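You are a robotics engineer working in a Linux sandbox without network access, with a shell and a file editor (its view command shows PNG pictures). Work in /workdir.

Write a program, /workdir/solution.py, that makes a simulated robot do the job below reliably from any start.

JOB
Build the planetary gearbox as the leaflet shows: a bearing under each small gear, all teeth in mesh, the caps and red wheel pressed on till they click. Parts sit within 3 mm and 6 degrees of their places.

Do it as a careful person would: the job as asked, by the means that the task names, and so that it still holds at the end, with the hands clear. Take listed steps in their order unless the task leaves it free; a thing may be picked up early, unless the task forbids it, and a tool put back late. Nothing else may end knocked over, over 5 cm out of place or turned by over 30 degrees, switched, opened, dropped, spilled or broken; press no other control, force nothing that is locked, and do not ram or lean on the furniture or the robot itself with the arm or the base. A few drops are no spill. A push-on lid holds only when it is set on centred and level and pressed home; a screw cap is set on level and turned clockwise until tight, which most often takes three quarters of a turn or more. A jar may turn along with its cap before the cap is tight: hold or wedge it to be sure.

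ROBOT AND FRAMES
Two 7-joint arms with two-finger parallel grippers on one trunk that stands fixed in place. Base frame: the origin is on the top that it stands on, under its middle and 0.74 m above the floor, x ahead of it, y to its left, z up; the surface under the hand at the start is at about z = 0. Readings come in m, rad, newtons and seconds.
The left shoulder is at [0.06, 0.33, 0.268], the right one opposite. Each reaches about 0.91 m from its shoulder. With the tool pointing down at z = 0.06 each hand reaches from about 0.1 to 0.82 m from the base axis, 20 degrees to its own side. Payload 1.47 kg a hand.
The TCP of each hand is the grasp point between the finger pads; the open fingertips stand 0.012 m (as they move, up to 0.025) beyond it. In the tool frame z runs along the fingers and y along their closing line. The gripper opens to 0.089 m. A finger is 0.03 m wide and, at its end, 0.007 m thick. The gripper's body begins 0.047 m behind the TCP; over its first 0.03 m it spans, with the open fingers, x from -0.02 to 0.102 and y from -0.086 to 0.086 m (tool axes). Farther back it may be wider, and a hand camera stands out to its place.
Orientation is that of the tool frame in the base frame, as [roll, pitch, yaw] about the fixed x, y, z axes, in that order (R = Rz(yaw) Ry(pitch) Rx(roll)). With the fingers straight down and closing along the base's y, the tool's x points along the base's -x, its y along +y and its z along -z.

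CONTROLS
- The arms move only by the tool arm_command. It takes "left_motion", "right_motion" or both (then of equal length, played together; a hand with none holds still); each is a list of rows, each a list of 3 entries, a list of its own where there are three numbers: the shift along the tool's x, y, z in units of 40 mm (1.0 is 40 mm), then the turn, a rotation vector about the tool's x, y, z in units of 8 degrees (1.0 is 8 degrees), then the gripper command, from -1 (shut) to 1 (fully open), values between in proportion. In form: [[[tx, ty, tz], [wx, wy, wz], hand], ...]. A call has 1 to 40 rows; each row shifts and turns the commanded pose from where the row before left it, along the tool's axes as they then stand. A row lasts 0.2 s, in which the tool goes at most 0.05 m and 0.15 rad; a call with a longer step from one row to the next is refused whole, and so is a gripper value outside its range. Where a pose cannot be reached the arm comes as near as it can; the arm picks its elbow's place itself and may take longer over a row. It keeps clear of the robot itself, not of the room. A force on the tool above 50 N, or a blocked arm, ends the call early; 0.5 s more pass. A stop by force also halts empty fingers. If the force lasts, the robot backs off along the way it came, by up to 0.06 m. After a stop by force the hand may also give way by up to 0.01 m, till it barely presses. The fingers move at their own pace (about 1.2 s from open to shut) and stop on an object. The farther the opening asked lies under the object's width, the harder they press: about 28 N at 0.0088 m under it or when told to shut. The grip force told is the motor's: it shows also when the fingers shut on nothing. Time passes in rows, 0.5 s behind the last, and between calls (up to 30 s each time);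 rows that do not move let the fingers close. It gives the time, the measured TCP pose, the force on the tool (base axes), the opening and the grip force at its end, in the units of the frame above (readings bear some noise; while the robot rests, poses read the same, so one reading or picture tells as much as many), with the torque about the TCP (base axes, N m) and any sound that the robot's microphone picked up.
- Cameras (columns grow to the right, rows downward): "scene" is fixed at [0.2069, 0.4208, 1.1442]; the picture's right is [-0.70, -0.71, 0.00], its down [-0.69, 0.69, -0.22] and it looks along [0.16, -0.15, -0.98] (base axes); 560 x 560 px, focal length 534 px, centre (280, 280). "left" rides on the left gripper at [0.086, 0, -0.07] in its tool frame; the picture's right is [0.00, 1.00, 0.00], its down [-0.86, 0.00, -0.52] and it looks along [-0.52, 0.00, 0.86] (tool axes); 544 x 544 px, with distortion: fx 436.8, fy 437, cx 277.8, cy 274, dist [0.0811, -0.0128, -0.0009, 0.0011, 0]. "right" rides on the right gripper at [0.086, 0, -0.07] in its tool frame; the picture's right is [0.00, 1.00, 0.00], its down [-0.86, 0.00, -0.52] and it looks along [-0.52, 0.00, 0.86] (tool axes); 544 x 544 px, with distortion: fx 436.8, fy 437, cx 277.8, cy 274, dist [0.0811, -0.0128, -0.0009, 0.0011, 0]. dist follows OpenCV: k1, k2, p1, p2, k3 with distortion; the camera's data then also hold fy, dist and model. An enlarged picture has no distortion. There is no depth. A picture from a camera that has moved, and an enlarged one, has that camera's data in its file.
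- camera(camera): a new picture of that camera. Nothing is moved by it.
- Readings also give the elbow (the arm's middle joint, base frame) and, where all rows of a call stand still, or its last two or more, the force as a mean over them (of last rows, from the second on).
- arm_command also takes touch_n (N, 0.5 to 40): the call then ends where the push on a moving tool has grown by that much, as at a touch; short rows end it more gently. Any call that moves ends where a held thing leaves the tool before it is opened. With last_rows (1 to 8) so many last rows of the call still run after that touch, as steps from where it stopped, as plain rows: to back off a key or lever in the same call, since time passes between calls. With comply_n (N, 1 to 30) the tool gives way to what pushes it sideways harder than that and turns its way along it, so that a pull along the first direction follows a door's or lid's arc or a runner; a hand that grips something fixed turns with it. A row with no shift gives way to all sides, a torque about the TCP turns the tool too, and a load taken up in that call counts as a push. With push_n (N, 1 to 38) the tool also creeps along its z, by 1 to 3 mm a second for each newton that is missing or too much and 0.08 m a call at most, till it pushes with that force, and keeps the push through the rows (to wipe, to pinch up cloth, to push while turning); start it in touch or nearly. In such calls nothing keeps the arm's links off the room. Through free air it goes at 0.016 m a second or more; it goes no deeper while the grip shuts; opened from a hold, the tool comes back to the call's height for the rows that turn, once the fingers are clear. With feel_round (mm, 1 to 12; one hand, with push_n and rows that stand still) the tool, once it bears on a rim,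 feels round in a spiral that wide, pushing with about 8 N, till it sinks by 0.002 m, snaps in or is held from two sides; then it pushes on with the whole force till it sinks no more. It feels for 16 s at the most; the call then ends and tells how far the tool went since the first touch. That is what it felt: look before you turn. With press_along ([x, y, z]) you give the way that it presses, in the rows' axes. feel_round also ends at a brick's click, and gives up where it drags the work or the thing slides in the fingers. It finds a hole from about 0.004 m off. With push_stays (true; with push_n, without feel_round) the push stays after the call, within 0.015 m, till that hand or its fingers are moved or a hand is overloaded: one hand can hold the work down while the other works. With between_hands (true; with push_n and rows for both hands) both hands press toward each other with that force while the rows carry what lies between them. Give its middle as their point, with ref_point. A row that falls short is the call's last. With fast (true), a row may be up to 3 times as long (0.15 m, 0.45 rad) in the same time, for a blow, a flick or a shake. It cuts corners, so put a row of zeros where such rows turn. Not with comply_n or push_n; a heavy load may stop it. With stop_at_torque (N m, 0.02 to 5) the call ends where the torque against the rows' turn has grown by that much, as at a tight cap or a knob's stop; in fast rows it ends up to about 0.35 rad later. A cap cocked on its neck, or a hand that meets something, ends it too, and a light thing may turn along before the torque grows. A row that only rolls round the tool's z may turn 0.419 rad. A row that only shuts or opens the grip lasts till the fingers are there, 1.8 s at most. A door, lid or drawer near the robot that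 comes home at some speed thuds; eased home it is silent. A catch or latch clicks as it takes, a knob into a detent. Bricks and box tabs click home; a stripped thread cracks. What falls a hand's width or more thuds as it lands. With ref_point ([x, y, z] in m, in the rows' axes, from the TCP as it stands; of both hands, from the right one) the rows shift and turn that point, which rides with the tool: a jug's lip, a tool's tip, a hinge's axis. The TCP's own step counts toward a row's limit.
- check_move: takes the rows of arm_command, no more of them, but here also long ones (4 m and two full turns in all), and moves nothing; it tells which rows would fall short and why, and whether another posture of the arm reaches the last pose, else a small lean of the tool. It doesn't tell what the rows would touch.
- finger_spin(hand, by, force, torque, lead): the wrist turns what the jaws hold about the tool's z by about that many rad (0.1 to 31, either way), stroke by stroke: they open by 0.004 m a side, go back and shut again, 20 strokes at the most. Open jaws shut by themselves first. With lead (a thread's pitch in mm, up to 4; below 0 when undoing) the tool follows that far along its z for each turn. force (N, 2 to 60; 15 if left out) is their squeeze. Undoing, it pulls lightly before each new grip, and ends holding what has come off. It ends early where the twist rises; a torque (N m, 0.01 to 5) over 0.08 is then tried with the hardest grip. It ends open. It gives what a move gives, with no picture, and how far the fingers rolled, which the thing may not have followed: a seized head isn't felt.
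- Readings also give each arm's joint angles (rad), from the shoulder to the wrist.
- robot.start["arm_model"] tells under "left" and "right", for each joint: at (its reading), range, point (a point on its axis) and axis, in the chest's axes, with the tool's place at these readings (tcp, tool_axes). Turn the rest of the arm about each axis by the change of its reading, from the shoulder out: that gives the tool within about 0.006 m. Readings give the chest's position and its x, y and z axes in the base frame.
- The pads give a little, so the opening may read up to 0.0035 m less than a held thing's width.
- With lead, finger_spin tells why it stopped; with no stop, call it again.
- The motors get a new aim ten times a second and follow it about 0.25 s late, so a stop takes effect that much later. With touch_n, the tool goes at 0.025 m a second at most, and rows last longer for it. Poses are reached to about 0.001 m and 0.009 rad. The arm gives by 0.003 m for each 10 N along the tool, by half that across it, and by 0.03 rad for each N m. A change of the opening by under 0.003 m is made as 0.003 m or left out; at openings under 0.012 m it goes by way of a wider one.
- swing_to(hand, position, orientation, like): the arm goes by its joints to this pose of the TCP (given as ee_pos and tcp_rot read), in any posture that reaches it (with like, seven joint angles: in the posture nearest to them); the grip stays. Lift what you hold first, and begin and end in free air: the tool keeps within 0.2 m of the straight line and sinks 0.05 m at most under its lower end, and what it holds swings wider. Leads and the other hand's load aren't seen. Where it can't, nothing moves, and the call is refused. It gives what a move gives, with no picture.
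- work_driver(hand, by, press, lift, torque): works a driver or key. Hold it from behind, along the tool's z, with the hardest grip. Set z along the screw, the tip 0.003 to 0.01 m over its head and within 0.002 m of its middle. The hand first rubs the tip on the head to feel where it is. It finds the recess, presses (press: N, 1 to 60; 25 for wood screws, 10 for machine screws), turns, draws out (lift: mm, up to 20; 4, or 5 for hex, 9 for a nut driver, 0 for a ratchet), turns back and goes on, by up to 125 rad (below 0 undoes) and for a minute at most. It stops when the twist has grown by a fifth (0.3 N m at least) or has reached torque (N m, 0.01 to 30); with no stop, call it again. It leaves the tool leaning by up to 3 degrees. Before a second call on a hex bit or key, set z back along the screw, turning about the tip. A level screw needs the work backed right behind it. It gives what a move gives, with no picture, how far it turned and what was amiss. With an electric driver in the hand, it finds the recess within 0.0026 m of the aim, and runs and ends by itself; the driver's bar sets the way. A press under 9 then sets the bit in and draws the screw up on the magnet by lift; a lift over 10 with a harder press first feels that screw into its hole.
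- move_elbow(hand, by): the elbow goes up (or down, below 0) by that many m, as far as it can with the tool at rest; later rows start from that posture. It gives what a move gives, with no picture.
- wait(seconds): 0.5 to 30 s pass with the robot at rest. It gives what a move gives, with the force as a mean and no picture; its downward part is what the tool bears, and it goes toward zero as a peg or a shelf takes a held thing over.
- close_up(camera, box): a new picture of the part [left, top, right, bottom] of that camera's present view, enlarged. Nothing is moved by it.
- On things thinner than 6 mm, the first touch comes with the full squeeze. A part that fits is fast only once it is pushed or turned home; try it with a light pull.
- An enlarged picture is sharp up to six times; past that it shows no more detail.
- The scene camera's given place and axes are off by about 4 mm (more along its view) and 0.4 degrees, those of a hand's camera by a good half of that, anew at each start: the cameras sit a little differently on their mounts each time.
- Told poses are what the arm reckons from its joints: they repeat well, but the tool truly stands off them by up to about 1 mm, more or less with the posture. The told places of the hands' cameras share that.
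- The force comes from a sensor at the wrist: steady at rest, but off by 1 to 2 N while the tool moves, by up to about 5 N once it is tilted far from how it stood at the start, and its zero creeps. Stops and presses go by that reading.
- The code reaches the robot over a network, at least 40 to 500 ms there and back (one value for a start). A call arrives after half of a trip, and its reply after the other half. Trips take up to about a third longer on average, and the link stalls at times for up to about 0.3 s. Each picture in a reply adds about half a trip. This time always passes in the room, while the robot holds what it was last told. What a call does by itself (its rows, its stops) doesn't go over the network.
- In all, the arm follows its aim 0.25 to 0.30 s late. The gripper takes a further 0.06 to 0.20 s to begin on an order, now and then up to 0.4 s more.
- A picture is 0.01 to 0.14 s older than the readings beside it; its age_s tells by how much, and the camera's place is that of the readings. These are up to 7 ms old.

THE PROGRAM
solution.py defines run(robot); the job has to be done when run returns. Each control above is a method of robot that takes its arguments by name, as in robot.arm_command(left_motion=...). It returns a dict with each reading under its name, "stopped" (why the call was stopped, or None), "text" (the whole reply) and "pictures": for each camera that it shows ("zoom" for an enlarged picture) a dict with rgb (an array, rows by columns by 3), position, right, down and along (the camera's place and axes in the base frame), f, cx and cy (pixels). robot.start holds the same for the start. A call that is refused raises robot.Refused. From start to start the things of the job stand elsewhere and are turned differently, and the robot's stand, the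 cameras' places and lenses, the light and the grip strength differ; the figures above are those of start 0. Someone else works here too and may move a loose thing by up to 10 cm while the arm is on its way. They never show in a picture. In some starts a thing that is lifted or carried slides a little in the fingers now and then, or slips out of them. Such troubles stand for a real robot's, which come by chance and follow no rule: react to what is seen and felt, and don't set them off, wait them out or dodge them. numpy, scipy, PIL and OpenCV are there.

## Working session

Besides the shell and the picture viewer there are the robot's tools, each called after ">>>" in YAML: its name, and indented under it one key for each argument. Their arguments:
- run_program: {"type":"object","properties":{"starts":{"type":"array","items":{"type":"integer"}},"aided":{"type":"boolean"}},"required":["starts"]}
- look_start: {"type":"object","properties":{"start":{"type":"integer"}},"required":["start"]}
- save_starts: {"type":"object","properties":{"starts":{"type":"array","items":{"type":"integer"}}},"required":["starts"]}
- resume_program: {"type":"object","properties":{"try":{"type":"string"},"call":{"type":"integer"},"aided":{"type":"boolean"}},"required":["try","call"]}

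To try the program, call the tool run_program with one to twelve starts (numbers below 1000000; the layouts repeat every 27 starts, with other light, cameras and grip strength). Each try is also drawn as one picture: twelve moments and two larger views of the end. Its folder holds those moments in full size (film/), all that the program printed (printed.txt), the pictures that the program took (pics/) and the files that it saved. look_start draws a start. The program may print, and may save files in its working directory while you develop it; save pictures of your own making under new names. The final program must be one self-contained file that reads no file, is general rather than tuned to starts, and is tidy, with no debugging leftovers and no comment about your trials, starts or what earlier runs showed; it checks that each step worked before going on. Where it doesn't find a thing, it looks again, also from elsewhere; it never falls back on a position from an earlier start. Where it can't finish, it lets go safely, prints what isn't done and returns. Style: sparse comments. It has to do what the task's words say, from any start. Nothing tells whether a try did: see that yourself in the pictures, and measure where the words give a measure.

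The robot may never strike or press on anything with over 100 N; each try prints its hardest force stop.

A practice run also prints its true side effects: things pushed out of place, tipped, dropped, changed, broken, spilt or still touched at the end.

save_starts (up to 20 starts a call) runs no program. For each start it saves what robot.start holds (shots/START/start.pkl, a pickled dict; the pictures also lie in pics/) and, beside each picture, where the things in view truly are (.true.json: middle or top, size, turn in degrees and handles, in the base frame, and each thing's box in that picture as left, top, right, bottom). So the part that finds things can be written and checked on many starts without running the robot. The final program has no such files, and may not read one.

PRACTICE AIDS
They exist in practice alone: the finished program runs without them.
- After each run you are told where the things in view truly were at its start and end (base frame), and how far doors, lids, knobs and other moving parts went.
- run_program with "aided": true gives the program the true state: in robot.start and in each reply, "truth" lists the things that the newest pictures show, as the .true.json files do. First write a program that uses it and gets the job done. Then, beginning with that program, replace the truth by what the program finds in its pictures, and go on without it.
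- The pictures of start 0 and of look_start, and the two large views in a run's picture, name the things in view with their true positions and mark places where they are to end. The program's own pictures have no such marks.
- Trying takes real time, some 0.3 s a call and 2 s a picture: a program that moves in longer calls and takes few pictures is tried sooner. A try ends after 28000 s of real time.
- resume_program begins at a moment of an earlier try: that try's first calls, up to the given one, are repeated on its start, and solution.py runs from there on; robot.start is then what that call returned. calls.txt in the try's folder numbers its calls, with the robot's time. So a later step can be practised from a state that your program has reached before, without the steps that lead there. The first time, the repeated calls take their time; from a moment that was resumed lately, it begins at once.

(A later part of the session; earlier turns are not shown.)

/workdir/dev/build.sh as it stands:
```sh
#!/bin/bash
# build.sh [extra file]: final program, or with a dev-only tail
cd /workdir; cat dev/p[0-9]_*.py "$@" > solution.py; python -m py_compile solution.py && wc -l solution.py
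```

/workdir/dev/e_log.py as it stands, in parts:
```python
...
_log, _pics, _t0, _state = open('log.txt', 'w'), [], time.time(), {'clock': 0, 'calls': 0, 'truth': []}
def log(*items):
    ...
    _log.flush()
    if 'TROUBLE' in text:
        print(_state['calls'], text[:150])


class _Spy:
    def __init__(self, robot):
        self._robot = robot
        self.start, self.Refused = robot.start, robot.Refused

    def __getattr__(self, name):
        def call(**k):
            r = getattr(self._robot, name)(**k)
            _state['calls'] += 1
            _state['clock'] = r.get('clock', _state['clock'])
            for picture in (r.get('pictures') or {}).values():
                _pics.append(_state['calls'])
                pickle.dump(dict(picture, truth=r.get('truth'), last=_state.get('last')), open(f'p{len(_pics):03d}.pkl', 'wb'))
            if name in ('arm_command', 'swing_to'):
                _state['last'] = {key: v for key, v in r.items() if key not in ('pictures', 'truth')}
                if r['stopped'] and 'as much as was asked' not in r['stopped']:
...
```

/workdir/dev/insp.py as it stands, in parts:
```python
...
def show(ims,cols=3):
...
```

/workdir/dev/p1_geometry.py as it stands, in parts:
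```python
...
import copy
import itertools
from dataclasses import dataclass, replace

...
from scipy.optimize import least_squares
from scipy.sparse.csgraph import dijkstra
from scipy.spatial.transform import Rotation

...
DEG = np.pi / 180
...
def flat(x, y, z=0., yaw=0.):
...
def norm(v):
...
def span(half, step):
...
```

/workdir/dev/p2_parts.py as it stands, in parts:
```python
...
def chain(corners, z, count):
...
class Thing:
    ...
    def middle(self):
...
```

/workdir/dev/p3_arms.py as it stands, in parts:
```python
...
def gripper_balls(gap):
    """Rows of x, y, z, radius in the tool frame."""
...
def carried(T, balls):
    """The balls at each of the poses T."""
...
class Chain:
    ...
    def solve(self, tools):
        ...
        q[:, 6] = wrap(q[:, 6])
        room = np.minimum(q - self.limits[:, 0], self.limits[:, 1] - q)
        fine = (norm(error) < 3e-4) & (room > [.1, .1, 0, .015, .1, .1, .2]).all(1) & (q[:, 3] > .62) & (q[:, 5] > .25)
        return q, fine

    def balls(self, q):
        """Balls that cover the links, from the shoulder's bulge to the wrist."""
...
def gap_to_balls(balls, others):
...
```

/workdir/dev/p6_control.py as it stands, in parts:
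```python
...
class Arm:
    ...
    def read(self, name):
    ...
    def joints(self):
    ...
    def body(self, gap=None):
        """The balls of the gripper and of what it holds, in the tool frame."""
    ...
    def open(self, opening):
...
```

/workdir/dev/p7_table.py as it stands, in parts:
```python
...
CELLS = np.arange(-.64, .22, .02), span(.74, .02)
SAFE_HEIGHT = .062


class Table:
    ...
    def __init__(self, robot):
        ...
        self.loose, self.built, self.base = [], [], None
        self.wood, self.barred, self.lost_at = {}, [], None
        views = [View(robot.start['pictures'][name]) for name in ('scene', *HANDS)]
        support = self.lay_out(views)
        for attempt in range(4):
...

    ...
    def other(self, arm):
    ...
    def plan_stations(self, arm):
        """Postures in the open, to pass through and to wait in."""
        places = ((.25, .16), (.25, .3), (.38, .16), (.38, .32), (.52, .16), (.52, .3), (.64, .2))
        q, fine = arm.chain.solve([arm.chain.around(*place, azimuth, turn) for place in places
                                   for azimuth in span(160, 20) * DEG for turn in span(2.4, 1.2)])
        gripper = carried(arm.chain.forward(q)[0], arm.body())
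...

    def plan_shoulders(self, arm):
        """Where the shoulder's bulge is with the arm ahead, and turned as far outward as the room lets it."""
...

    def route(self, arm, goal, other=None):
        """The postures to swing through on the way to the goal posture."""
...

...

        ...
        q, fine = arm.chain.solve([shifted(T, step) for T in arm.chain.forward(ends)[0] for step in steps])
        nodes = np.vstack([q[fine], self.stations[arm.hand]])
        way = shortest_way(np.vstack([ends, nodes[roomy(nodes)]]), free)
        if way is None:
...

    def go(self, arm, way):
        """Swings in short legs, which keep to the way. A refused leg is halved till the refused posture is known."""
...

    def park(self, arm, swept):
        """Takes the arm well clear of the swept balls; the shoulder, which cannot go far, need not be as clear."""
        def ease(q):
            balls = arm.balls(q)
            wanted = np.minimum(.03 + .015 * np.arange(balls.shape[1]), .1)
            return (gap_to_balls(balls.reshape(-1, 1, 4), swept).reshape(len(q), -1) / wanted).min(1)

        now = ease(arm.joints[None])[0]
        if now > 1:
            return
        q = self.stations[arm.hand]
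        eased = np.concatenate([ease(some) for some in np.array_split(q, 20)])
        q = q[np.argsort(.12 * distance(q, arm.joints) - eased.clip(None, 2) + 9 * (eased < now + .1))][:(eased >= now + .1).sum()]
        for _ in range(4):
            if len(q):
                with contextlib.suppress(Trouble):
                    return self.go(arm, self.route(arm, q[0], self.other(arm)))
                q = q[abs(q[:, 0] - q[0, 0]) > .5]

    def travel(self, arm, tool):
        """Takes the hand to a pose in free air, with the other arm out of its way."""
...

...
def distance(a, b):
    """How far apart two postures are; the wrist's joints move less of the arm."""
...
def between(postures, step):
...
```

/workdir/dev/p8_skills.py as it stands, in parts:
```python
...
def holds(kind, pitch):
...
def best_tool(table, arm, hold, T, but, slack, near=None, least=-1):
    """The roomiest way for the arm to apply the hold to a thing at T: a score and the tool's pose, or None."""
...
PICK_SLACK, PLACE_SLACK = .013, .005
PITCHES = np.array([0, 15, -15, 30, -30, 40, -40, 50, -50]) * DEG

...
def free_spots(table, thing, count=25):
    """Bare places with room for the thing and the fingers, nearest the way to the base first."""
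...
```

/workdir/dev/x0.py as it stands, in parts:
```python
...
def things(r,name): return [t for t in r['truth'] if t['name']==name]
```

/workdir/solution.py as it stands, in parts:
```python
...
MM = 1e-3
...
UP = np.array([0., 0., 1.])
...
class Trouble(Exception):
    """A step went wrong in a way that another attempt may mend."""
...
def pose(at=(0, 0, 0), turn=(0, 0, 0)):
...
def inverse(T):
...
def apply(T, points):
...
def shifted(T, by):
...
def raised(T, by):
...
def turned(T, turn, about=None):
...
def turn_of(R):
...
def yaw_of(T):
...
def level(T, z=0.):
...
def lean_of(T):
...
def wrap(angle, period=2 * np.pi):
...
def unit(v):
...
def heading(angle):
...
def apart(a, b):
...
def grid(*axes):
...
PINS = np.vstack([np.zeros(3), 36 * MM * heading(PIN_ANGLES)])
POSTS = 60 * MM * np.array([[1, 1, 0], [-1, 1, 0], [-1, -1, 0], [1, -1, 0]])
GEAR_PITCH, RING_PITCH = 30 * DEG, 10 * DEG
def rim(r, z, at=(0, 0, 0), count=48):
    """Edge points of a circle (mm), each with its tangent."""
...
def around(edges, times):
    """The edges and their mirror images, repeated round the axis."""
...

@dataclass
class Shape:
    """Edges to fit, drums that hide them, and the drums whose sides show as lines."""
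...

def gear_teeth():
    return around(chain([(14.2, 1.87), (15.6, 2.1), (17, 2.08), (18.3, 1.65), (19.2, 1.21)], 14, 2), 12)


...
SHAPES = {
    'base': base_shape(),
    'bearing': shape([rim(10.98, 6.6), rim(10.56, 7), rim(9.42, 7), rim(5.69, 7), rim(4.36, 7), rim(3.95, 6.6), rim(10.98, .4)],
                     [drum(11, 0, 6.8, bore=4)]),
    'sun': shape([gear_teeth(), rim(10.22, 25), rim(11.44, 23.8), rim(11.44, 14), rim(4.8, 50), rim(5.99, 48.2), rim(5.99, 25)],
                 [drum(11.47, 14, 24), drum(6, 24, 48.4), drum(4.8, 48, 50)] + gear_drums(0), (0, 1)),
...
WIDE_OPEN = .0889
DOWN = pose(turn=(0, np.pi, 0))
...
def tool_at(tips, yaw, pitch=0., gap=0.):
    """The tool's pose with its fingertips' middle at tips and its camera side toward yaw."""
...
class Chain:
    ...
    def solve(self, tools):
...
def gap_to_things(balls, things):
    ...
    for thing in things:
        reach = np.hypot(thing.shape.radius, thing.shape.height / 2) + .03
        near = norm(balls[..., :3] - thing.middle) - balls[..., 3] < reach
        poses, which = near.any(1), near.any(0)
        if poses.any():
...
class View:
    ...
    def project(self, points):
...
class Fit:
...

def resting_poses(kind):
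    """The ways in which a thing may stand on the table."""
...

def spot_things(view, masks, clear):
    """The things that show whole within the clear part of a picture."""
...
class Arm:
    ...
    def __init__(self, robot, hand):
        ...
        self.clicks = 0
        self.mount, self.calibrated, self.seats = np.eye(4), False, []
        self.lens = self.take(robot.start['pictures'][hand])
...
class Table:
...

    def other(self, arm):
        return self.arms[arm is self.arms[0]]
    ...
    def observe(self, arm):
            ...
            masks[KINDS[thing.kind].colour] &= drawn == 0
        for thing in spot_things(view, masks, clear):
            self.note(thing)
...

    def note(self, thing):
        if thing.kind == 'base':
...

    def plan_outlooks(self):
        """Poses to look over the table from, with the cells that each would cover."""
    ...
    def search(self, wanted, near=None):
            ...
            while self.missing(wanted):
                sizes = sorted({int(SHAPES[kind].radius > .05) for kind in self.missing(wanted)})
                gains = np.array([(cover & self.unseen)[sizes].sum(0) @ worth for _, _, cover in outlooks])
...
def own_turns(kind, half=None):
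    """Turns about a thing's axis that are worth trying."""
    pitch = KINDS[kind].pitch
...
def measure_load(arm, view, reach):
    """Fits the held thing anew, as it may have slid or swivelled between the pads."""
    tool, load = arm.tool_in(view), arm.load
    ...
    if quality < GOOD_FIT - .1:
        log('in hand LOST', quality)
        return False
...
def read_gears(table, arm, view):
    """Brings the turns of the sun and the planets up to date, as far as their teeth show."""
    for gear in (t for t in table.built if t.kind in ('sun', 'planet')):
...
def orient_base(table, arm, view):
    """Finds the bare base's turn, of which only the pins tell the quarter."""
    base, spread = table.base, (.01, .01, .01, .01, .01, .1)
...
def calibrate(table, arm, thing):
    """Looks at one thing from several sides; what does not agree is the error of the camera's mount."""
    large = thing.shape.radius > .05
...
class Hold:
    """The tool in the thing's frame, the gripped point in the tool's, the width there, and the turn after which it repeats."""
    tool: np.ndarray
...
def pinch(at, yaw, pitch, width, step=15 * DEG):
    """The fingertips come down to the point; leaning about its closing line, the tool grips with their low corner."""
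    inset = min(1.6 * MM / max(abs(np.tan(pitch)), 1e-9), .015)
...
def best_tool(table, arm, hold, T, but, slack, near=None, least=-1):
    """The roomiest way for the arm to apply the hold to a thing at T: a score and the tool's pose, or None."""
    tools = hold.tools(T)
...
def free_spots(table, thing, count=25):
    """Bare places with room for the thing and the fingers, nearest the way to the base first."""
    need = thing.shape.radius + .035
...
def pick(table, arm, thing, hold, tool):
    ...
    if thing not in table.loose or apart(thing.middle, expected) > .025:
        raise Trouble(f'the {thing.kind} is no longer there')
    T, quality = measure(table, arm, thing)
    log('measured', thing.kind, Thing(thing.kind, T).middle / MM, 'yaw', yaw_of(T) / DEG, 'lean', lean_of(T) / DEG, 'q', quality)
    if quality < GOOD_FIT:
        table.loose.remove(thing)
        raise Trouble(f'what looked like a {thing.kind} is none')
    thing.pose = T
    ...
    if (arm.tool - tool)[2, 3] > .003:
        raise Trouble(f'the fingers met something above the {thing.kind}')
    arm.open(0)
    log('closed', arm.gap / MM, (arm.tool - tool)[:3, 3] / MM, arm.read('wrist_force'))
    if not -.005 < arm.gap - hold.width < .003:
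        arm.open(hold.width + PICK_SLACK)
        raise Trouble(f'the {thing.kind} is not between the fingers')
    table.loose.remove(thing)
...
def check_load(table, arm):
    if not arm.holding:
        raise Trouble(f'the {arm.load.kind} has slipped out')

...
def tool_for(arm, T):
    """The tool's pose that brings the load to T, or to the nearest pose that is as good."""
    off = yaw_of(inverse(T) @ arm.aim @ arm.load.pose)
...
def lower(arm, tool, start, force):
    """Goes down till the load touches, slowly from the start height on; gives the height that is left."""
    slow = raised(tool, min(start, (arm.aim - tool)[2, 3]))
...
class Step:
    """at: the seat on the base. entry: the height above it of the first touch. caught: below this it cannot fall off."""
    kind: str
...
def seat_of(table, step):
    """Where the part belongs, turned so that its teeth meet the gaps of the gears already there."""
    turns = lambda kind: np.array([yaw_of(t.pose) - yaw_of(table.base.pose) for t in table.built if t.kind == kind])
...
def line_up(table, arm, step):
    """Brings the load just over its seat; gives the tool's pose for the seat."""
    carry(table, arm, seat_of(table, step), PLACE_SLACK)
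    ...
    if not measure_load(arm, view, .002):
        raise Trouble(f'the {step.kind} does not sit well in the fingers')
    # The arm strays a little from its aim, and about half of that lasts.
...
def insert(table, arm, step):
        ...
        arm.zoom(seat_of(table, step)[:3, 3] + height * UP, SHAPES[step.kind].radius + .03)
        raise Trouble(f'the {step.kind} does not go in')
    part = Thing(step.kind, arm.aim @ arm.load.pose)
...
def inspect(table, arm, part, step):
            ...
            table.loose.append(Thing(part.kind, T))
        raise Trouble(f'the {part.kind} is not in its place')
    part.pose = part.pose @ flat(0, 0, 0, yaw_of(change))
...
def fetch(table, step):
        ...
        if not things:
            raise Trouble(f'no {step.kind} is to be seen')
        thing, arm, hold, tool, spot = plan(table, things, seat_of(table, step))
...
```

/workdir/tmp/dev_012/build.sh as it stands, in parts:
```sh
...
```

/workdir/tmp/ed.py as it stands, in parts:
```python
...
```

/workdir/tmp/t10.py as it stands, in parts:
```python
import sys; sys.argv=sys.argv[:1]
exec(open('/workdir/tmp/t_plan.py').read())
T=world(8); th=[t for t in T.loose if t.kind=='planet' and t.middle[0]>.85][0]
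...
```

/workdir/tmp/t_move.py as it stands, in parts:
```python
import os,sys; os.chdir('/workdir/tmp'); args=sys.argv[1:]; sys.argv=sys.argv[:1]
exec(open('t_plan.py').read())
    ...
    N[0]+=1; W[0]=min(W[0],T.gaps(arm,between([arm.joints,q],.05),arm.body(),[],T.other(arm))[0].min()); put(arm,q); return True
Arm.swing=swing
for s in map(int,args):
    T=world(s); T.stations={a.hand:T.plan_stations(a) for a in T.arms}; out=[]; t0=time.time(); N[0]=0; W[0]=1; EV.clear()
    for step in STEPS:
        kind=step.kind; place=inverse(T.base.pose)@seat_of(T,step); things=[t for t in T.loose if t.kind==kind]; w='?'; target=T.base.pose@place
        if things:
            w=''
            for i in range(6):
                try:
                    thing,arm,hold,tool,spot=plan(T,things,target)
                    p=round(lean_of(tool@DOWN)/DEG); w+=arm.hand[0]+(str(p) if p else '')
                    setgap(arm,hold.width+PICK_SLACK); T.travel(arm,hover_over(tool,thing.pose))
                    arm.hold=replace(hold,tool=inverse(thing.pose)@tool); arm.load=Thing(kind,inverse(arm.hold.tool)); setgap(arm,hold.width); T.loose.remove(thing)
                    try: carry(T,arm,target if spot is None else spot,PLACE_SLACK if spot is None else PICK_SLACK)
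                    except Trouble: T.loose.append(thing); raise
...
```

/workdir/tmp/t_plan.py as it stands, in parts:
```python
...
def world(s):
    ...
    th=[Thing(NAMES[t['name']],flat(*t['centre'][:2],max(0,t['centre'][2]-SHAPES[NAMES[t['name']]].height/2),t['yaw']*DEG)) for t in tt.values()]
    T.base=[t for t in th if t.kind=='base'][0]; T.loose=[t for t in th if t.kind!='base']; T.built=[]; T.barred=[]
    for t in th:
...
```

```bash
cd /workdir; python - <<'E'
exec(open('tmp/ed.py').read())
cut('p7',"    def park(self, arm, swept):","    def travel(",'''    def park(self, arm, swept):
        """Takes the arm as well clear of the swept balls as it can get, unless it is so already."""
        def crowding(q):
            gaps = np.array([gap_to_balls(balls[:, None], swept) for balls in arm.balls(q)])
            return np.log(np.exp(-gaps / .025).sum(1))

        now = crowding(arm.joints[None])[0]
        if now < -2.5:
            return
        q = self.stations[arm.hand]
        crowded = crowding(q)
        q, crowded = q[crowded < now - .3], crowded[crowded < now - .3]
        q = q[np.argsort(crowded.clip(-6) + .3 * distance(q, arm.joints))]
        for _ in range(4):
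            if len(q):
                with contextlib.suppress(Trouble):
                    return self.go(arm, self.route(arm, q[0], self.other(arm)))
                q = q[abs(q[:, 0] - q[0, 0]) > .5]

''')
E
dev/build.sh dev/e_log.py
export OMP_NUM_THREADS=1 OPENBLAS_NUM_THREADS=1; (timeout 560 python tmp/t_move.py $(seq 0 2 26) > tmp/m0.txt 2>&1 &  timeout 560 python tmp/t_move.py $(seq 1 2 26) > tmp/m1.txt 2>&1; wait); sort -n tmp/m0.txt tmp/m1.txt | sed 's/?+//g' | grep -E "\{|!|Err|NOP|^23|swings -" | cut -c1-200
```

```text
1801 solution.py
1 l l lr l l l lr l l l l r15 l30r r r+     | 32 s 87 swings 0 {'travel: the left arm finds no free way'}
10 l r r l l l l l30r r r r r ? r r+ r+    | 14 s 62 swings 19 {'travel: the left arm finds no free way'}
14 l l l l l l l r l r r l r r r+     | 15 s 58 swings 20 {'travel: the left arm finds no free way'}
15 l l l l l30l l l l l l r r r r r+     | 11 s 41 swings -1 
19 l l l l l l l l l r r l l15l l r+     | 15 s 65 swings 19 {'travel: the right arm finds no free way'}
23 r r r r r r l l15l l l l15l l30l l40!!!!!!FAIL r l+     | 53 s 55 swings 12 {'no way to bring a spacer to its place', 'the left arm finds no free way', 'travel: the left arm finds no free way'}
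```

```bash
cd /workdir; cat >> tmp/t23.py <<'E'
print()
for arm in T.arms:
    for pitch in np.array([40,-40,45,-45,50,-50,-55,-60])*DEG:
        hold=holds('spacer',pitch)[0]; hold.step=5*DEG
        f=best_tool(T,arm,hold,thing.pose,thing,PICK_SLACK); b=gripper_balls(.029); b=carried(hold.tool,b[b[:,2]<-.02])
        print(arm.hand,round(pitch/DEG),f and round(f[0],2),'floor',round((b[:,2]-b[:,3]).min()*1000), f and [bool(best_tool(T,arm,hold,flat(*s[:2]),thing,PICK_SLACK,least=1.7)) for s in free_spots(T,thing)].count(True))
E
python tmp/t23.py | sed -n '/^$/,$p'; python tmp/t21.py 23 2>&1 | cut -c1-300
```

```text
left 40 None floor 44 None
left -40 0.99 floor 21 24
left 45 None floor 42 None
left -45 1.2 floor 9 24
left 50 None floor 40 None
left -50 None floor -3 None
left -55 None floor -14 None
left -60 None floor -26 None
right 40 None floor 44 None
right -40 None floor 21 None
right 45 None floor 42 None
right -45 1.55 floor 9 25
right 50 None floor 40 None
right -50 None floor -3 None
right -55 None floor -14 None
right -60 None floor -26 None
23 spacer the left arm finds no free way thing [ 0.054 -0.206  0.015] target [0.452 0.052 0.013] sh [-0.593 -0.221  0.061 -0.313]
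 goal [ 0.05  -0.201  0.124] [ 1.707  0.194  0.     2.258 -1.234  0.556 -1.207] gaps [0.001 1.    0.096] here [-2.443  0.619  0.     1.188  0.     1.335 -1.2  ] [0.197 1.    0.2  ]
 other [ 1.047  0.142  0.     1.591 -0.     1.408  0.   ] [0.012 0.082 0.113 0.152 0.174 0.204 0.162 0.216 0.197 0.173 0.153 0.14  0.133 0.133 0.139 0.151 0.154 0.162 0.17  0.19  0.157 0.215 0.162]
 best by azimuth {-160: 77, -20: -2, 0: -13, 20: -14, 40: -4, 60: 12, 80: -12, 100: -62, 140: 81, 160: 94}
```

```bash
cd /workdir; python - <<'E'
exec(open('tmp/ed.py').read())
sub('p8',"[0, 15, -15, 30, -30, 40, -40, 50, -50]","[0, 15, -15, 30, -30, 38, -38, 45, -45, 55]")
sub('p7',"""        nodes = np.vstack([q[fine], self.stations[arm.hand]])
""","""        nearby = (ends + self.random.normal(size=(100, 2, 7)) * (.25, .2, 0, .2, .4, .3, .6)).reshape(-1, 7)
        nodes = np.vstack([q[fine], nearby[arm.chain.comfortable(nearby)], self.stations[arm.hand]])
""")
sub('p7',"""        self.wood, self.barred, self.lost_at = {}, [], None
""","""        self.wood, self.barred, self.lost_at = {}, [], None
        self.random = np.random.default_rng(0)
""")
sub('p3',"""        room = np.minimum(q - self.limits[:, 0], self.limits[:, 1] - q)
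        fine = (norm(error) < 3e-4) & (room > [.1, .1, 0, .015, .1, .1, .2]).all(1) & (q[:, 3] > .62) & (q[:, 5] > .25)
        return q, fine
""","""        return q, (norm(error) < 3e-4) & self.comfortable(q)

    def comfortable(self, q):
        room = np.minimum(q - self.limits[:, 0], self.limits[:, 1] - q)
        return (room > [.1, .1, 0, .015, .1, .1, .2]).all(1) & (q[:, 3] > .62) & (q[:, 5] > .25)
""")
s=open('tmp/t_plan.py').read()
s=s.replace("T.barred=[]","T.barred=[]; T.random=np.random.default_rng(0)"); open('tmp/t_plan.py','w').write(s)
E
dev/build.sh dev/e_log.py
export OMP_NUM_THREADS=1 OPENBLAS_NUM_THREADS=1; (timeout 560 python tmp/t_move.py $(seq 0 2 26) > tmp/m0.txt 2>&1 &  timeout 560 python tmp/t_move.py $(seq 1 2 26) > tmp/m1.txt 2>&1; wait); sort -n tmp/m0.txt tmp/m1.txt | sed 's/?+//g' | grep -E "\{|!|Err|NOP|^23|swings -" | cut -c1-200
```

```text
1805 solution.py
1 l l lr l l l lr l l l l r15 l30r r r+     | 35 s 88 swings 0 {'travel: the left arm finds no free way'}
2 l l r r l r l30r l30r r r r r15 l!l l l+     | 44 s 79 swings 21 {'the left arm finds no free way', 'travel: the left arm finds no free way'}
3 l l l l l15l l r r15r l l r l ? l l+ r+    | 28 s 73 swings 15 {'travel: the left arm finds no free way'}
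6 l l l15r l l30r l lr ? l l r r15 r r r+ r+    | 42 s 117 swings 14 {'travel: the right arm finds no free way', 'travel: the left arm finds no free way'}
10 l r r l l l l l30r r r r r ? r r+ r+    | 19 s 60 swings 19 {'travel: the left arm finds no free way'}
14 l l l l l l l r l!l!l!l!l!l r r l r r r+     | 153 s 60 swings 20 {'the left arm finds no free way', 'travel: the left arm finds no free way'}
15 l l l l l30l l l l l l r r r r r+     | 15 s 41 swings -1 
16 l l l l l l l l30l l r r l30l ? l l+ r+    | 17 s 57 swings 24 {'travel: the right arm finds no free way'}
17 l l r r l!l!l!l l l l15r r r r r l30l l l+     | 115 s 67 swings 9 {'the left arm finds no free way', 'travel: the left arm finds no free way'}
18 l l l l l l r l!l!l!l!l l r r ? ? r r+ r+ r+   | 118 s 59 swings 21 {'the left arm finds no free way', 'travel: the left arm finds no free way'}
19 l l l l l l l l l r r l l15l l r+     | 26 s 63 swings 19 {'travel: the right arm finds no free way'}
23 r r r r r r l l15l l l l15l l30l r45r r l+     | 17 s 57 swings 12 
```

```bash
cd /workdir; export OMP_NUM_THREADS=1 OPENBLAS_NUM_THREADS=1; cat > tmp/t24.py <<'E'
import sys,os; os.chdir('/workdir/tmp')
src=open('t_move.py').read()
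src=src.replace("Arm.swing=swing","""Arm.swing=swing
_sw=shortest_way
def shortest_way(nodes,free):
    L=[]
    def f(a,b):
        t=time.time(); r=free(a,b); L.append((r,a,b,time.time()-t)); return r
    w=_sw(nodes,f)
    if w is None:
        print('nodes',len(nodes),'checks',len(L),'failed',sum(not l[0] for l in L),'ms',np.mean([l[3] for l in L])*1000,nodes[:2])
        for l in [l for l in L if not l[0]][::40]:
            q=between([l[1],l[2]],.06); print(l[1],l[2],np.array(T.gaps(arm,q,arm.body(),T.things())).min(1), T.gaps(arm,q,arm.body(),T.things(),T.other(arm))[0].min())
        raise SystemExit
    return w
""")
exec(src)
E
for s in 14 17 18; do python tmp/t24.py $s; done 2>&1 | cut -c1-200
```

```text
nodes 659 checks 254 failed 200 ms 4.291602945703221 [[ 2.443  0.619  0.     1.188  0.     1.335 -1.2  ]
 [-0.24   0.004  0.     2.391  0.     0.747  0.004]]
[ 2.367  0.398  0.     1.471  0.     1.273 -1.277] [ 1.745  0.206  0.     1.914  0.     1.021 -0.   ] [-0.06  1.    0.16] -0.05986847674155214
[ 2.367  0.398  0.     1.471  0.     1.273 -1.277] [ 1.745  0.206  0.     1.914  0.     1.021 -2.4  ] [-0.06  1.    0.16] -0.059884073070198746
[ 2.533  0.434  0.     1.418  0.     1.29  -1.11 ] [ 1.745  0.142  0.     1.593  0.     1.407 -2.4  ] [-0.07  1.    0.22] -0.06958636156695948
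[ 2.371  0.601  0.     1.243 -0.813  1.402 -1.969] [ 1.745  0.206  0.     1.914  0.     1.021 -2.4  ] [-0.073  1.     0.16 ] -0.07272673335101361
[ 2.443  0.206  0.     1.914  0.     1.021 -2.4  ] [ 1.396  0.142  0.     1.593  0.     1.407 -2.4  ] [-0.07  1.    0.16] -0.1163376969351823
nodes 651 checks 254 failed 200 ms 4.0231154659601644 [[ 2.444  0.206  0.     1.913  0.     1.022  0.   ]
 [-0.208  0.001  0.     2.358  0.     0.783 -0.121]]
[2.444 0.206 0.    1.913 0.    1.022 0.   ] [1.746 0.142 0.    1.592 0.    1.408 0.   ] [-0.061  1.     0.16 ] -0.06095713620365337
[2.344 0.102 0.    2.113 0.237 0.952 0.919] [1.746 0.142 0.    1.592 0.    1.408 0.   ] [-0.064  1.     0.137] -0.06356584013085201
[ 2.468  0.403  0.     1.88  -0.075  0.776 -0.846] [1.746 0.142 0.    1.592 0.    1.408 0.   ] [-0.073  1.     0.086] -0.07284109506990516
[2.369 0.015 0.    1.879 0.615 0.385 0.649] [1.745 0.143 0.    1.592 0.    1.408 1.2  ] [-0.071  1.     0.3  ] -0.07061072693904506
[2.444 0.62  0.    1.187 0.    1.335 0.   ] [1.746 0.142 0.    1.592 0.    1.408 0.   ] [-0.065  1.     0.2  ] -0.06483220953321983
nodes 644 checks 252 failed 200 ms 4.442881970178513 [[ 2.792  0.619  0.     1.188 -0.     1.334 -0.   ]
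 [-0.881 -0.101  0.     2.473 -0.     0.769 -0.079]]
[ 2.443  0.619  0.     1.188 -0.     1.334 -0.   ] [ 1.745  0.142  0.     1.593 -0.     1.407 -0.   ] [-0.065  1.     0.2  ] -0.06487530058761277
[2.579 0.286 0.    1.198 0.639 1.599 0.06 ] [ 1.745  0.142  0.     1.593 -0.     1.407  1.2  ] [-0.058  1.     0.3  ] -0.05769776625006341
[ 2.443  0.62   0.     1.187 -0.     1.335 -2.4  ] [ 1.745  0.142  0.     1.592 -0.     1.407 -1.2  ] [-0.065  1.     0.2  ] -0.06545202386169383
[ 2.443 -0.247  0.     2.431 -0.     0.958 -2.4  ] [ 1.396 -0.247  0.     2.431 -0.     0.958 -1.2  ] [-0.061  1.     0.16 ] -0.061478330062088055
[ 2.793  0.206  0.     1.914 -0.     1.022 -2.4  ] [ 1.745  0.206  0.     1.914 -0.     1.022 -2.4  ] [-0.071  1.     0.16 ] -0.07071863249617177
```

```bash
cd /workdir; python - <<'E'
exec(open('tmp/ed.py').read())
sub('p1',"from scipy.sparse.csgraph import dijkstra\n","")
sub('p1',"import itertools\n","import heapq\nimport itertools\n")
cut('p7',"def shortest_way(",None,'''def find_way(nodes, free):
    """From the first node to the second by free legs, which are tested only as they come into question."""
    lengths = distance(nodes[:, None], nodes)
    near = lengths <= np.percentile(lengths, 3, axis=1).clip(.65)
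    before, queue = {}, [(0, 0, 0, 0)]
    while 1 not in before:
        if not queue:
            return None
        _, gone, i, parent = heapq.heappop(queue)
        if i not in before and (i == 0 or free(nodes[parent], nodes[i])):
            before[i] = parent
            for j in np.flatnonzero(near[i] | near[:, i]):
                heapq.heappush(queue, (gone + lengths[i, j] + 2 * lengths[j, 1], gone + lengths[i, j], j, i))
    way = [1]
    while way[-1] != 0:
        earlier = [before[way[-1]]]
        while earlier[-1] != 0:
            earlier.append(before[earlier[-1]])
        way.append(next((i for i in earlier[:0:-1] if free(nodes[i], nodes[way[-1]])), earlier[0]))
    return nodes[way[::-1]]
''')
sub('p7',"way = shortest_way(","way = find_way(")
sub('p7',"((.25, .16), (.25, .3), ","((.21, .22), (.27, .14), (.27, .3), ")
sub('p7',"""        q = self.stations[arm.hand]
        crowded""","""        q = self.stations[arm.hand][self.outward(arm) > -5]
        crowded""")
cut('p7',"    def plan_shoulders(","    def route(",'''    def outward(self, arm):
        """How many steps each station is turned away from the robot's middle."""
        return np.rint(self.stations[arm.hand][:, 0] * arm.chain.signs[0] * np.sign(arm.chain.shoulder[1]) / STATION_STEP)

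    def plan_shoulders(self, arm):
        """Where the shoulder's bulge is with the arm ahead, and turned as far outward as the room lets it."""
        steps = self.outward(arm)
        last = next(i for i in itertools.count() if i + 1 not in steps)
        return arm.chain.balls(self.stations[arm.hand][[abs(steps - i).argmin() for i in (0, last)]])[:, :1]

''')
sub('p7',"for azimuth in span(160, 20) * DEG for turn in span(2.4, 1.2)]","for azimuth in span(2.8, STATION_STEP) for turn in span(2.4, 1.2)]")
sub('p7',"SAFE_HEIGHT = .062\n","SAFE_HEIGHT = .062\nSTATION_STEP = 20 * DEG\n")
E
dev/build.sh dev/e_log.py
export OMP_NUM_THREADS=1 OPENBLAS_NUM_THREADS=1; (timeout 560 python tmp/t_move.py $(seq 0 2 26) > tmp/m0.txt 2>&1 &  timeout 560 python tmp/t_move.py $(seq 1 2 26) > tmp/m1.txt 2>&1; wait); cat tmp/m?.txt | wc -l; sort -n tmp/m0.txt tmp/m1.txt | sed 's/?+//g' | grep -E "\{|!|Err|NOP|^23|swings -" | cut -c1-200
```

```text
1804 solution.py
27
14 l l l l l l l r l r r l r r r+     | 7 s 51 swings -2 
15 l l l l l30l l l l l l r r r r r+     | 6 s 37 swings -1 
23 r r r r r l r l15l l l l15l l30l r45r r l+     | 12 s 60 swings 1 
26 l l l l l l l l l l r r15r ? r l+ r15l+    | 15 s 58 swings -5 {'travel: the right arm is in the way'}
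```

```bash
cd /workdir; python - <<'E'
exec(open('tmp/ed.py').read())
# ---- parts
sub('p2',"""def gear_teeth():
    return around(chain([(14.2, 1.87), (15.6, 2.1), (17, 2.08), (18.3, 1.65), (19.2, 1.21)], 14, 2), 12)""","""def gear_teeth(z=14):
    return around(chain([(14.2, 1.87), (15.6, 2.1), (17, 2.08), (18.3, 1.65), (19.2, 1.21)], z, 2), 12)""")
cut('p2',"@dataclass\nclass Kind:",None,'''UNDERSIDES = {
    'sun': [gear_teeth(0), rim(11.3, 0)],
    'planet': [gear_teeth(0), rim(11.3, 0)],
    'spacer': [rim(7.59, 0), rim(5.35, 0)],
    'cap': [rim(7.4, 0), rim(5, 0)],
    'wheel': [rim(7, 0)],
}


@dataclass
class Kind:
    """pitch: the turn after which it looks the same. width and tips: how wide and how far down it is gripped."""
    count: int
    colour: str
    pitch: float = 0.
    width: float = 0.
    tips: float = 0.


KINDS = {
    'base': Kind(1, 'grey', 90 * DEG),
    'bearing': Kind(4, 'red', 0, .022, .001),
    'sun': Kind(1, 'yellow', GEAR_PITCH, .023, .0157),
    'planet': Kind(3, 'blue', GEAR_PITCH, .023, .0157),
    'ring': Kind(1, 'orange', RING_PITCH, .0155, .005),
    'spacer': Kind(4, 'black', 0, .016, .010),
    'cover': Kind(1, 'white', 90 * DEG, .082, .0005),
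    'cap': Kind(4, 'green', 0, .018, .0025),
    'wheel': Kind(1, 'red', 22.5 * DEG, .034, .003),
    'mug': Kind(0, 'green'),
}
GEARS, PRESSED, LARGE = ('sun', 'planet'), ('cap', 'wheel'), ('base', 'ring', 'cover')
REVERSIBLE = ('bearing', 'spacer')
RACK_HEIGHT, REST_HEIGHT = 12 * MM, 8 * MM
TIPPED = 25 * DEG


@dataclass(eq=False)
class Thing:
    """doubt: the size of a pixel (m) in the picture that placed it. others: further poses that would look much the same."""
    kind: str
    pose: np.ndarray
    doubt: float = 0.
    others: tuple = ()

    @property
    def tipped(self):
        return lean_of(self.pose) > TIPPED

    @property
    def shape(self):
        form = SHAPES[self.kind]
        return replace(form, edges=np.vstack([form.edges, *UNDERSIDES.get(self.kind, ())])) if self.tipped else form

    @property
    def middle(self):
        return apply(self.pose, self.shape.height / 2 * UP)

    @property
    def size(self):
        return np.hypot(self.shape.radius, self.shape.height / 2)

    @property
    def bottom(self):
        x, y, r, low, high, _ = self.shape.drums.T
        return min((apply(self.pose, np.c_[x, y, z])[:, 2] - r * np.sin(lean_of(self.pose))).min() for z in (low, high))
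''')
sub('p3',"        reach = np.hypot(thing.shape.radius, thing.shape.height / 2) + .03\n        near = norm(balls[..., :3] - thing.middle) - balls[..., 3] < reach\n","        near = norm(balls[..., :3] - thing.middle) - balls[..., 3] < thing.size + .03\n")
# ---- finding
cut('p5',"def resting_poses(",None,'''def resting_poses(kind, dropped, on_base):
    """The ways in which a thing may lie, the usual ones first."""
    turns = np.arange(0, 90, 6) * DEG if kind in ('base', 'cover') else [0]
    levels = {'bearing': [RACK_HEIGHT, 0], 'cover': [REST_HEIGHT]}.get(kind, [0])
    leans = [0]
    if dropped:
        levels = levels + ([.012, .026, .04, .055] if on_base else [])
        if kind not in LARGE:
            leans += [30, 60] * on_base + [90] + [111] * (kind == 'sun') + [180] * (kind in ('planet', *PRESSED))
    poses = [flat(0, 0, 0, yaw) @ pose(turn=(0, lean * DEG, 0))
             for lean in leans for yaw in (np.arange(18) * 20 * DEG if lean % 180 else turns)]
    return [raised(T, z - Thing(kind, T).bottom) for T in poses for z in levels]


def identify(view, blob, kind, poses):
    """The thing that a blob may be, and how well it covers it. Poses early in the list count a little more."""
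    matches = [match_blob(view, blob, kind, T) for T in poses]
    usual = [bool(lean_of(T) < DEG and abs(T[2, 3] - poses[0][2, 3]) < MM) for T in poses]
    order = np.argsort([-overlap - .1 * first - .12 * (i == 0) * (len(poses) < 3)
                        for i, ((overlap, _), first) in enumerate(zip(matches, usual))])
    overlap, T = matches[order[0]]
    others = [matches[i][1] for rank, i in enumerate(order) if rank and (rank < 10 or lean_of(poses[i]) % np.pi < DEG)]
    return overlap, Thing(kind, T, 1 / view.scale(T[:3, 3]) / max(overlap, .1) ** 2, tuple(others))


def spot_things(view, masks, clear, poses_of):
    """The things that show whole within the clear part of a picture."""
    found = []
    border = cv2.dilate((~clear).astype(np.uint8), np.ones((3, 3), np.uint8), borderValue=1) > 0
    for colour in sorted({kind.colour for kind in KINDS.values()}):
        mask = masks[colour].astype(np.uint8)
        if colour in ('grey', 'white', 'black', 'orange'):
            mask = cv2.morphologyEx(mask, cv2.MORPH_OPEN, np.ones((3, 3), np.uint8))
        count, labels, stats, middles = cv2.connectedComponentsWithStats(mask & clear)
        for i in range(1, count):
            place = view.drop(middles[i], .01)
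            size = stats[i, cv2.CC_STAT_AREA] / view.scale(place) ** 2
            if stats[i, cv2.CC_STAT_AREA] < 14 or size < (.002 if colour in ('grey', 'white', 'orange') else 6e-5):
                continue
            blob = (labels == i).astype(np.uint8)
            outline = max(cv2.findContours(blob, cv2.RETR_EXTERNAL, cv2.CHAIN_APPROX_NONE)[0], key=len)
            if colour not in ('white', 'orange'):
                cv2.drawContours(blob, [outline], -1, 1, -1)
            if view.lookup(border, outline[:, 0]).mean() > (.08 if size > .002 else .02):
                continue
            if colour == 'black' and masks['wood'][cv2.dilate(blob, np.ones((13, 13), np.uint8)) > blob].mean() < .5:
                continue
            overlap, thing = max((identify(view, blob, kind, *poses_of(kind, place)) for kind in KINDS
                                  if KINDS[kind].colour == colour), key=lambda m: m[0])
            if overlap > {'cover': .5, 'bearing': .5, 'ring': .55, 'base': .72}.get(thing.kind, .6):
                found.append(thing)
    return found
''')
cut('p5',"def resting_poses(","def spot_things(",'''def resting_poses(kind, dropped=False, on_base=False):
    """The poses in which a thing usually stands, and those in which else it may lie."""
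    usual = {'bearing': RACK_HEIGHT, 'cover': REST_HEIGHT}.get(kind, 0)
    levels = [0] + [.012, .026, .04, .055] * (dropped and on_base)
    leans = [0]
    if dropped and kind not in LARGE:
        leans += [30, 60] * on_base + [90] + [111] * (kind == 'sun') + [180] * (kind in ('planet', *PRESSED))
    turns = np.arange(0, 90, 6) * DEG if kind in ('base', 'cover') else [0]
    lying = [flat(0, 0, 0, yaw) @ pose(turn=(0, lean * DEG, 0))
             for lean in leans for yaw in (np.arange(18) * 20 * DEG if lean % 180 else turns)]
    unusual = [raised(T, z - Thing(kind, T).bottom) for T in lying for z in levels] if dropped or kind == 'bearing' else []
    return [flat(0, 0, usual, yaw) for yaw in turns], unusual


def identify(view, blob, kind, likely, unlikely):
    """How well a thing of that kind covers the blob, and that thing."""
    matches = [match_blob(view, blob, kind, T) for T in likely + unlikely]
    order = np.argsort([-overlap - .12 * (i < len(likely)) for i, (overlap, _) in enumerate(matches)])
    overlap, T = matches[order[0]]
    standing = lambda T: kind not in LARGE and abs(T[2, 2]) > .999
    others = [matches[i][1] for rank, i in enumerate(order) if rank < (4 if kind in LARGE else 10) or standing(matches[i][1])]
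    return overlap, Thing(kind, T, 1 / view.scale(T[:3, 3]) / max(overlap, .1) ** 2, tuple(others[1:]))


''')
# ---- table
sub('p7',"""        self.wood, self.barred, self.lost_at = {}, [], None
""","""        self.wood, self.barred = {}, []
        self.dropped, self.lost_at = None, None
""")
sub('p7',"for thing in spot_things(view, masks, clear):","for thing in spot_things(view, masks, clear, self.poses_of):")
cut('p7',"    def note(self, thing):","    def plan_outlooks(",'''    def on_base(self, point, margin=0.):
        return bool(self.base and abs(apply(inverse(self.base.pose), point)[:2]).max() < .075 + margin)

    def poses_of(self, kind, place):
        """The likely and the unlikely poses of a thing seen there; one that was measured likely lies as it did."""
        likely, unlikely = resting_poses(kind, kind == self.dropped, self.on_base(place, .03))
        known = [t.pose for t in self.loose if t.kind == kind and t.measured and apart(t.middle, place) < t.size + .02]
        return (known[:1], likely + unlikely) if known else (likely, unlikely)

    def note(self, thing):
        if thing.kind == 'base':
            self.base = self.base or thing
        elif thing.kind == self.dropped or not self.on_base(thing.middle):
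            twin = min((t for t in self.loose if t.kind == thing.kind), key=lambda t: apart(t.middle, thing.middle), default=None)
            if twin is None or apart(twin.middle, thing.middle) > twin.shape.radius + (.03 if thing.kind == self.dropped else .01):
                self.loose.append(thing)
            elif thing.doubt < 1.5 * twin.doubt:
                twin.measured &= np.allclose(twin.pose[2], thing.pose[2])
                twin.pose, twin.doubt, twin.others = thing.pose, thing.doubt, thing.others

''')
sub('p2',"    others: tuple = ()\n","    others: tuple = ()\n    measured: bool = False\n")
sub('p7',"sizes = sorted({int(SHAPES[kind].radius > .05) for","sizes = sorted({int(kind in LARGE) for")
sub('p7',"""    def other(self, arm):""","""    def holder(self):
        return next((arm for arm in self.arms if arm.load), None)

    def other(self, arm):""")
E
cat > dev/p8_skills.py <<'E'


# ---------------------------------------------------------------- measuring

GOOD_FIT, SURE_FIT = .6, .75
FIXED = 1e-6


def screens_for(table, arm, view, thing):
    near = [t for t in table.things(thing) if apart(t.middle, thing.middle) < t.shape.radius + thing.shape.radius + .06]
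    return arm.screens(view) + [(t.pose, t.shape.drums) for t in near]


def own_turns(kind, half=np.pi, step=.7 * MM):
    """Turns about a thing's axis that are worth trying."""
    return yaws(min(half, KINDS[kind].pitch / 2), step / SHAPES[kind].radius)


def fit_standing(view, thing, screens, reach=5 * MM):
    spread = (reach, reach, .5 * MM, .004, .004, .3 if KINDS[thing.kind].pitch else FIXED)
    return Fit(view, thing.shape, thing.pose, spread, screens).solve((reach, reach, 0), own_turns(thing.kind))


def fit_askew(view, thing, screens, lean):
    """Fits a thing that may lean by so much more or less, and lie a little higher or lower."""
    spin = .3 if KINDS[thing.kind].pitch else FIXED
    leans = [(*turn, 0) for turn in grid(span(lean, .05), span(lean, .05))] if thing.kind in LARGE else [(0, 0, 0)]
    reach, axes = .012 if thing.kind in LARGE else .003, thing.pose[:3, :3]
    rough, _ = Fit(view, thing.shape, thing.pose, (.005, .005, .005, lean, lean, spin), screens, axes).solve(
        (reach, reach, .003), own_turns(thing.kind, .1 if thing.kind == 'cover' else np.pi, 1.5 * MM), 1.5 * MM)
    fit = Fit(view, thing.shape, rough, (.003, .003, .004, lean, lean, spin), screens, rough[:3, :3])
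    return fit.solve((.002, .002, .003), leans, MM)


def settle(view, thing):
    """Turns a reversible thing's better end up, and puts one that is nearly on the table onto it."""
    if thing.kind in REVERSIBLE and thing.pose[2, 2] < 0:
        thing.pose = turned(thing.pose, np.pi * thing.pose[:3, 0], thing.middle)
    if abs(thing.bottom) < .003 and thing.kind != 'cover':
        thing.pose = shifted(thing.pose, view.drop(view.project(thing.middle), thing.middle[2] - thing.bottom) - thing.middle)


def measure(table, arm, thing):
    """Finds a loose thing's pose in an enlarged picture; False if it is not there."""
    unsure = thing.kind == table.dropped and not thing.measured
    view = arm.zoom(thing.middle, thing.size + (.012 if unsure or thing.kind in LARGE else .005))
    screens, fits = screens_for(table, arm, view, thing), []
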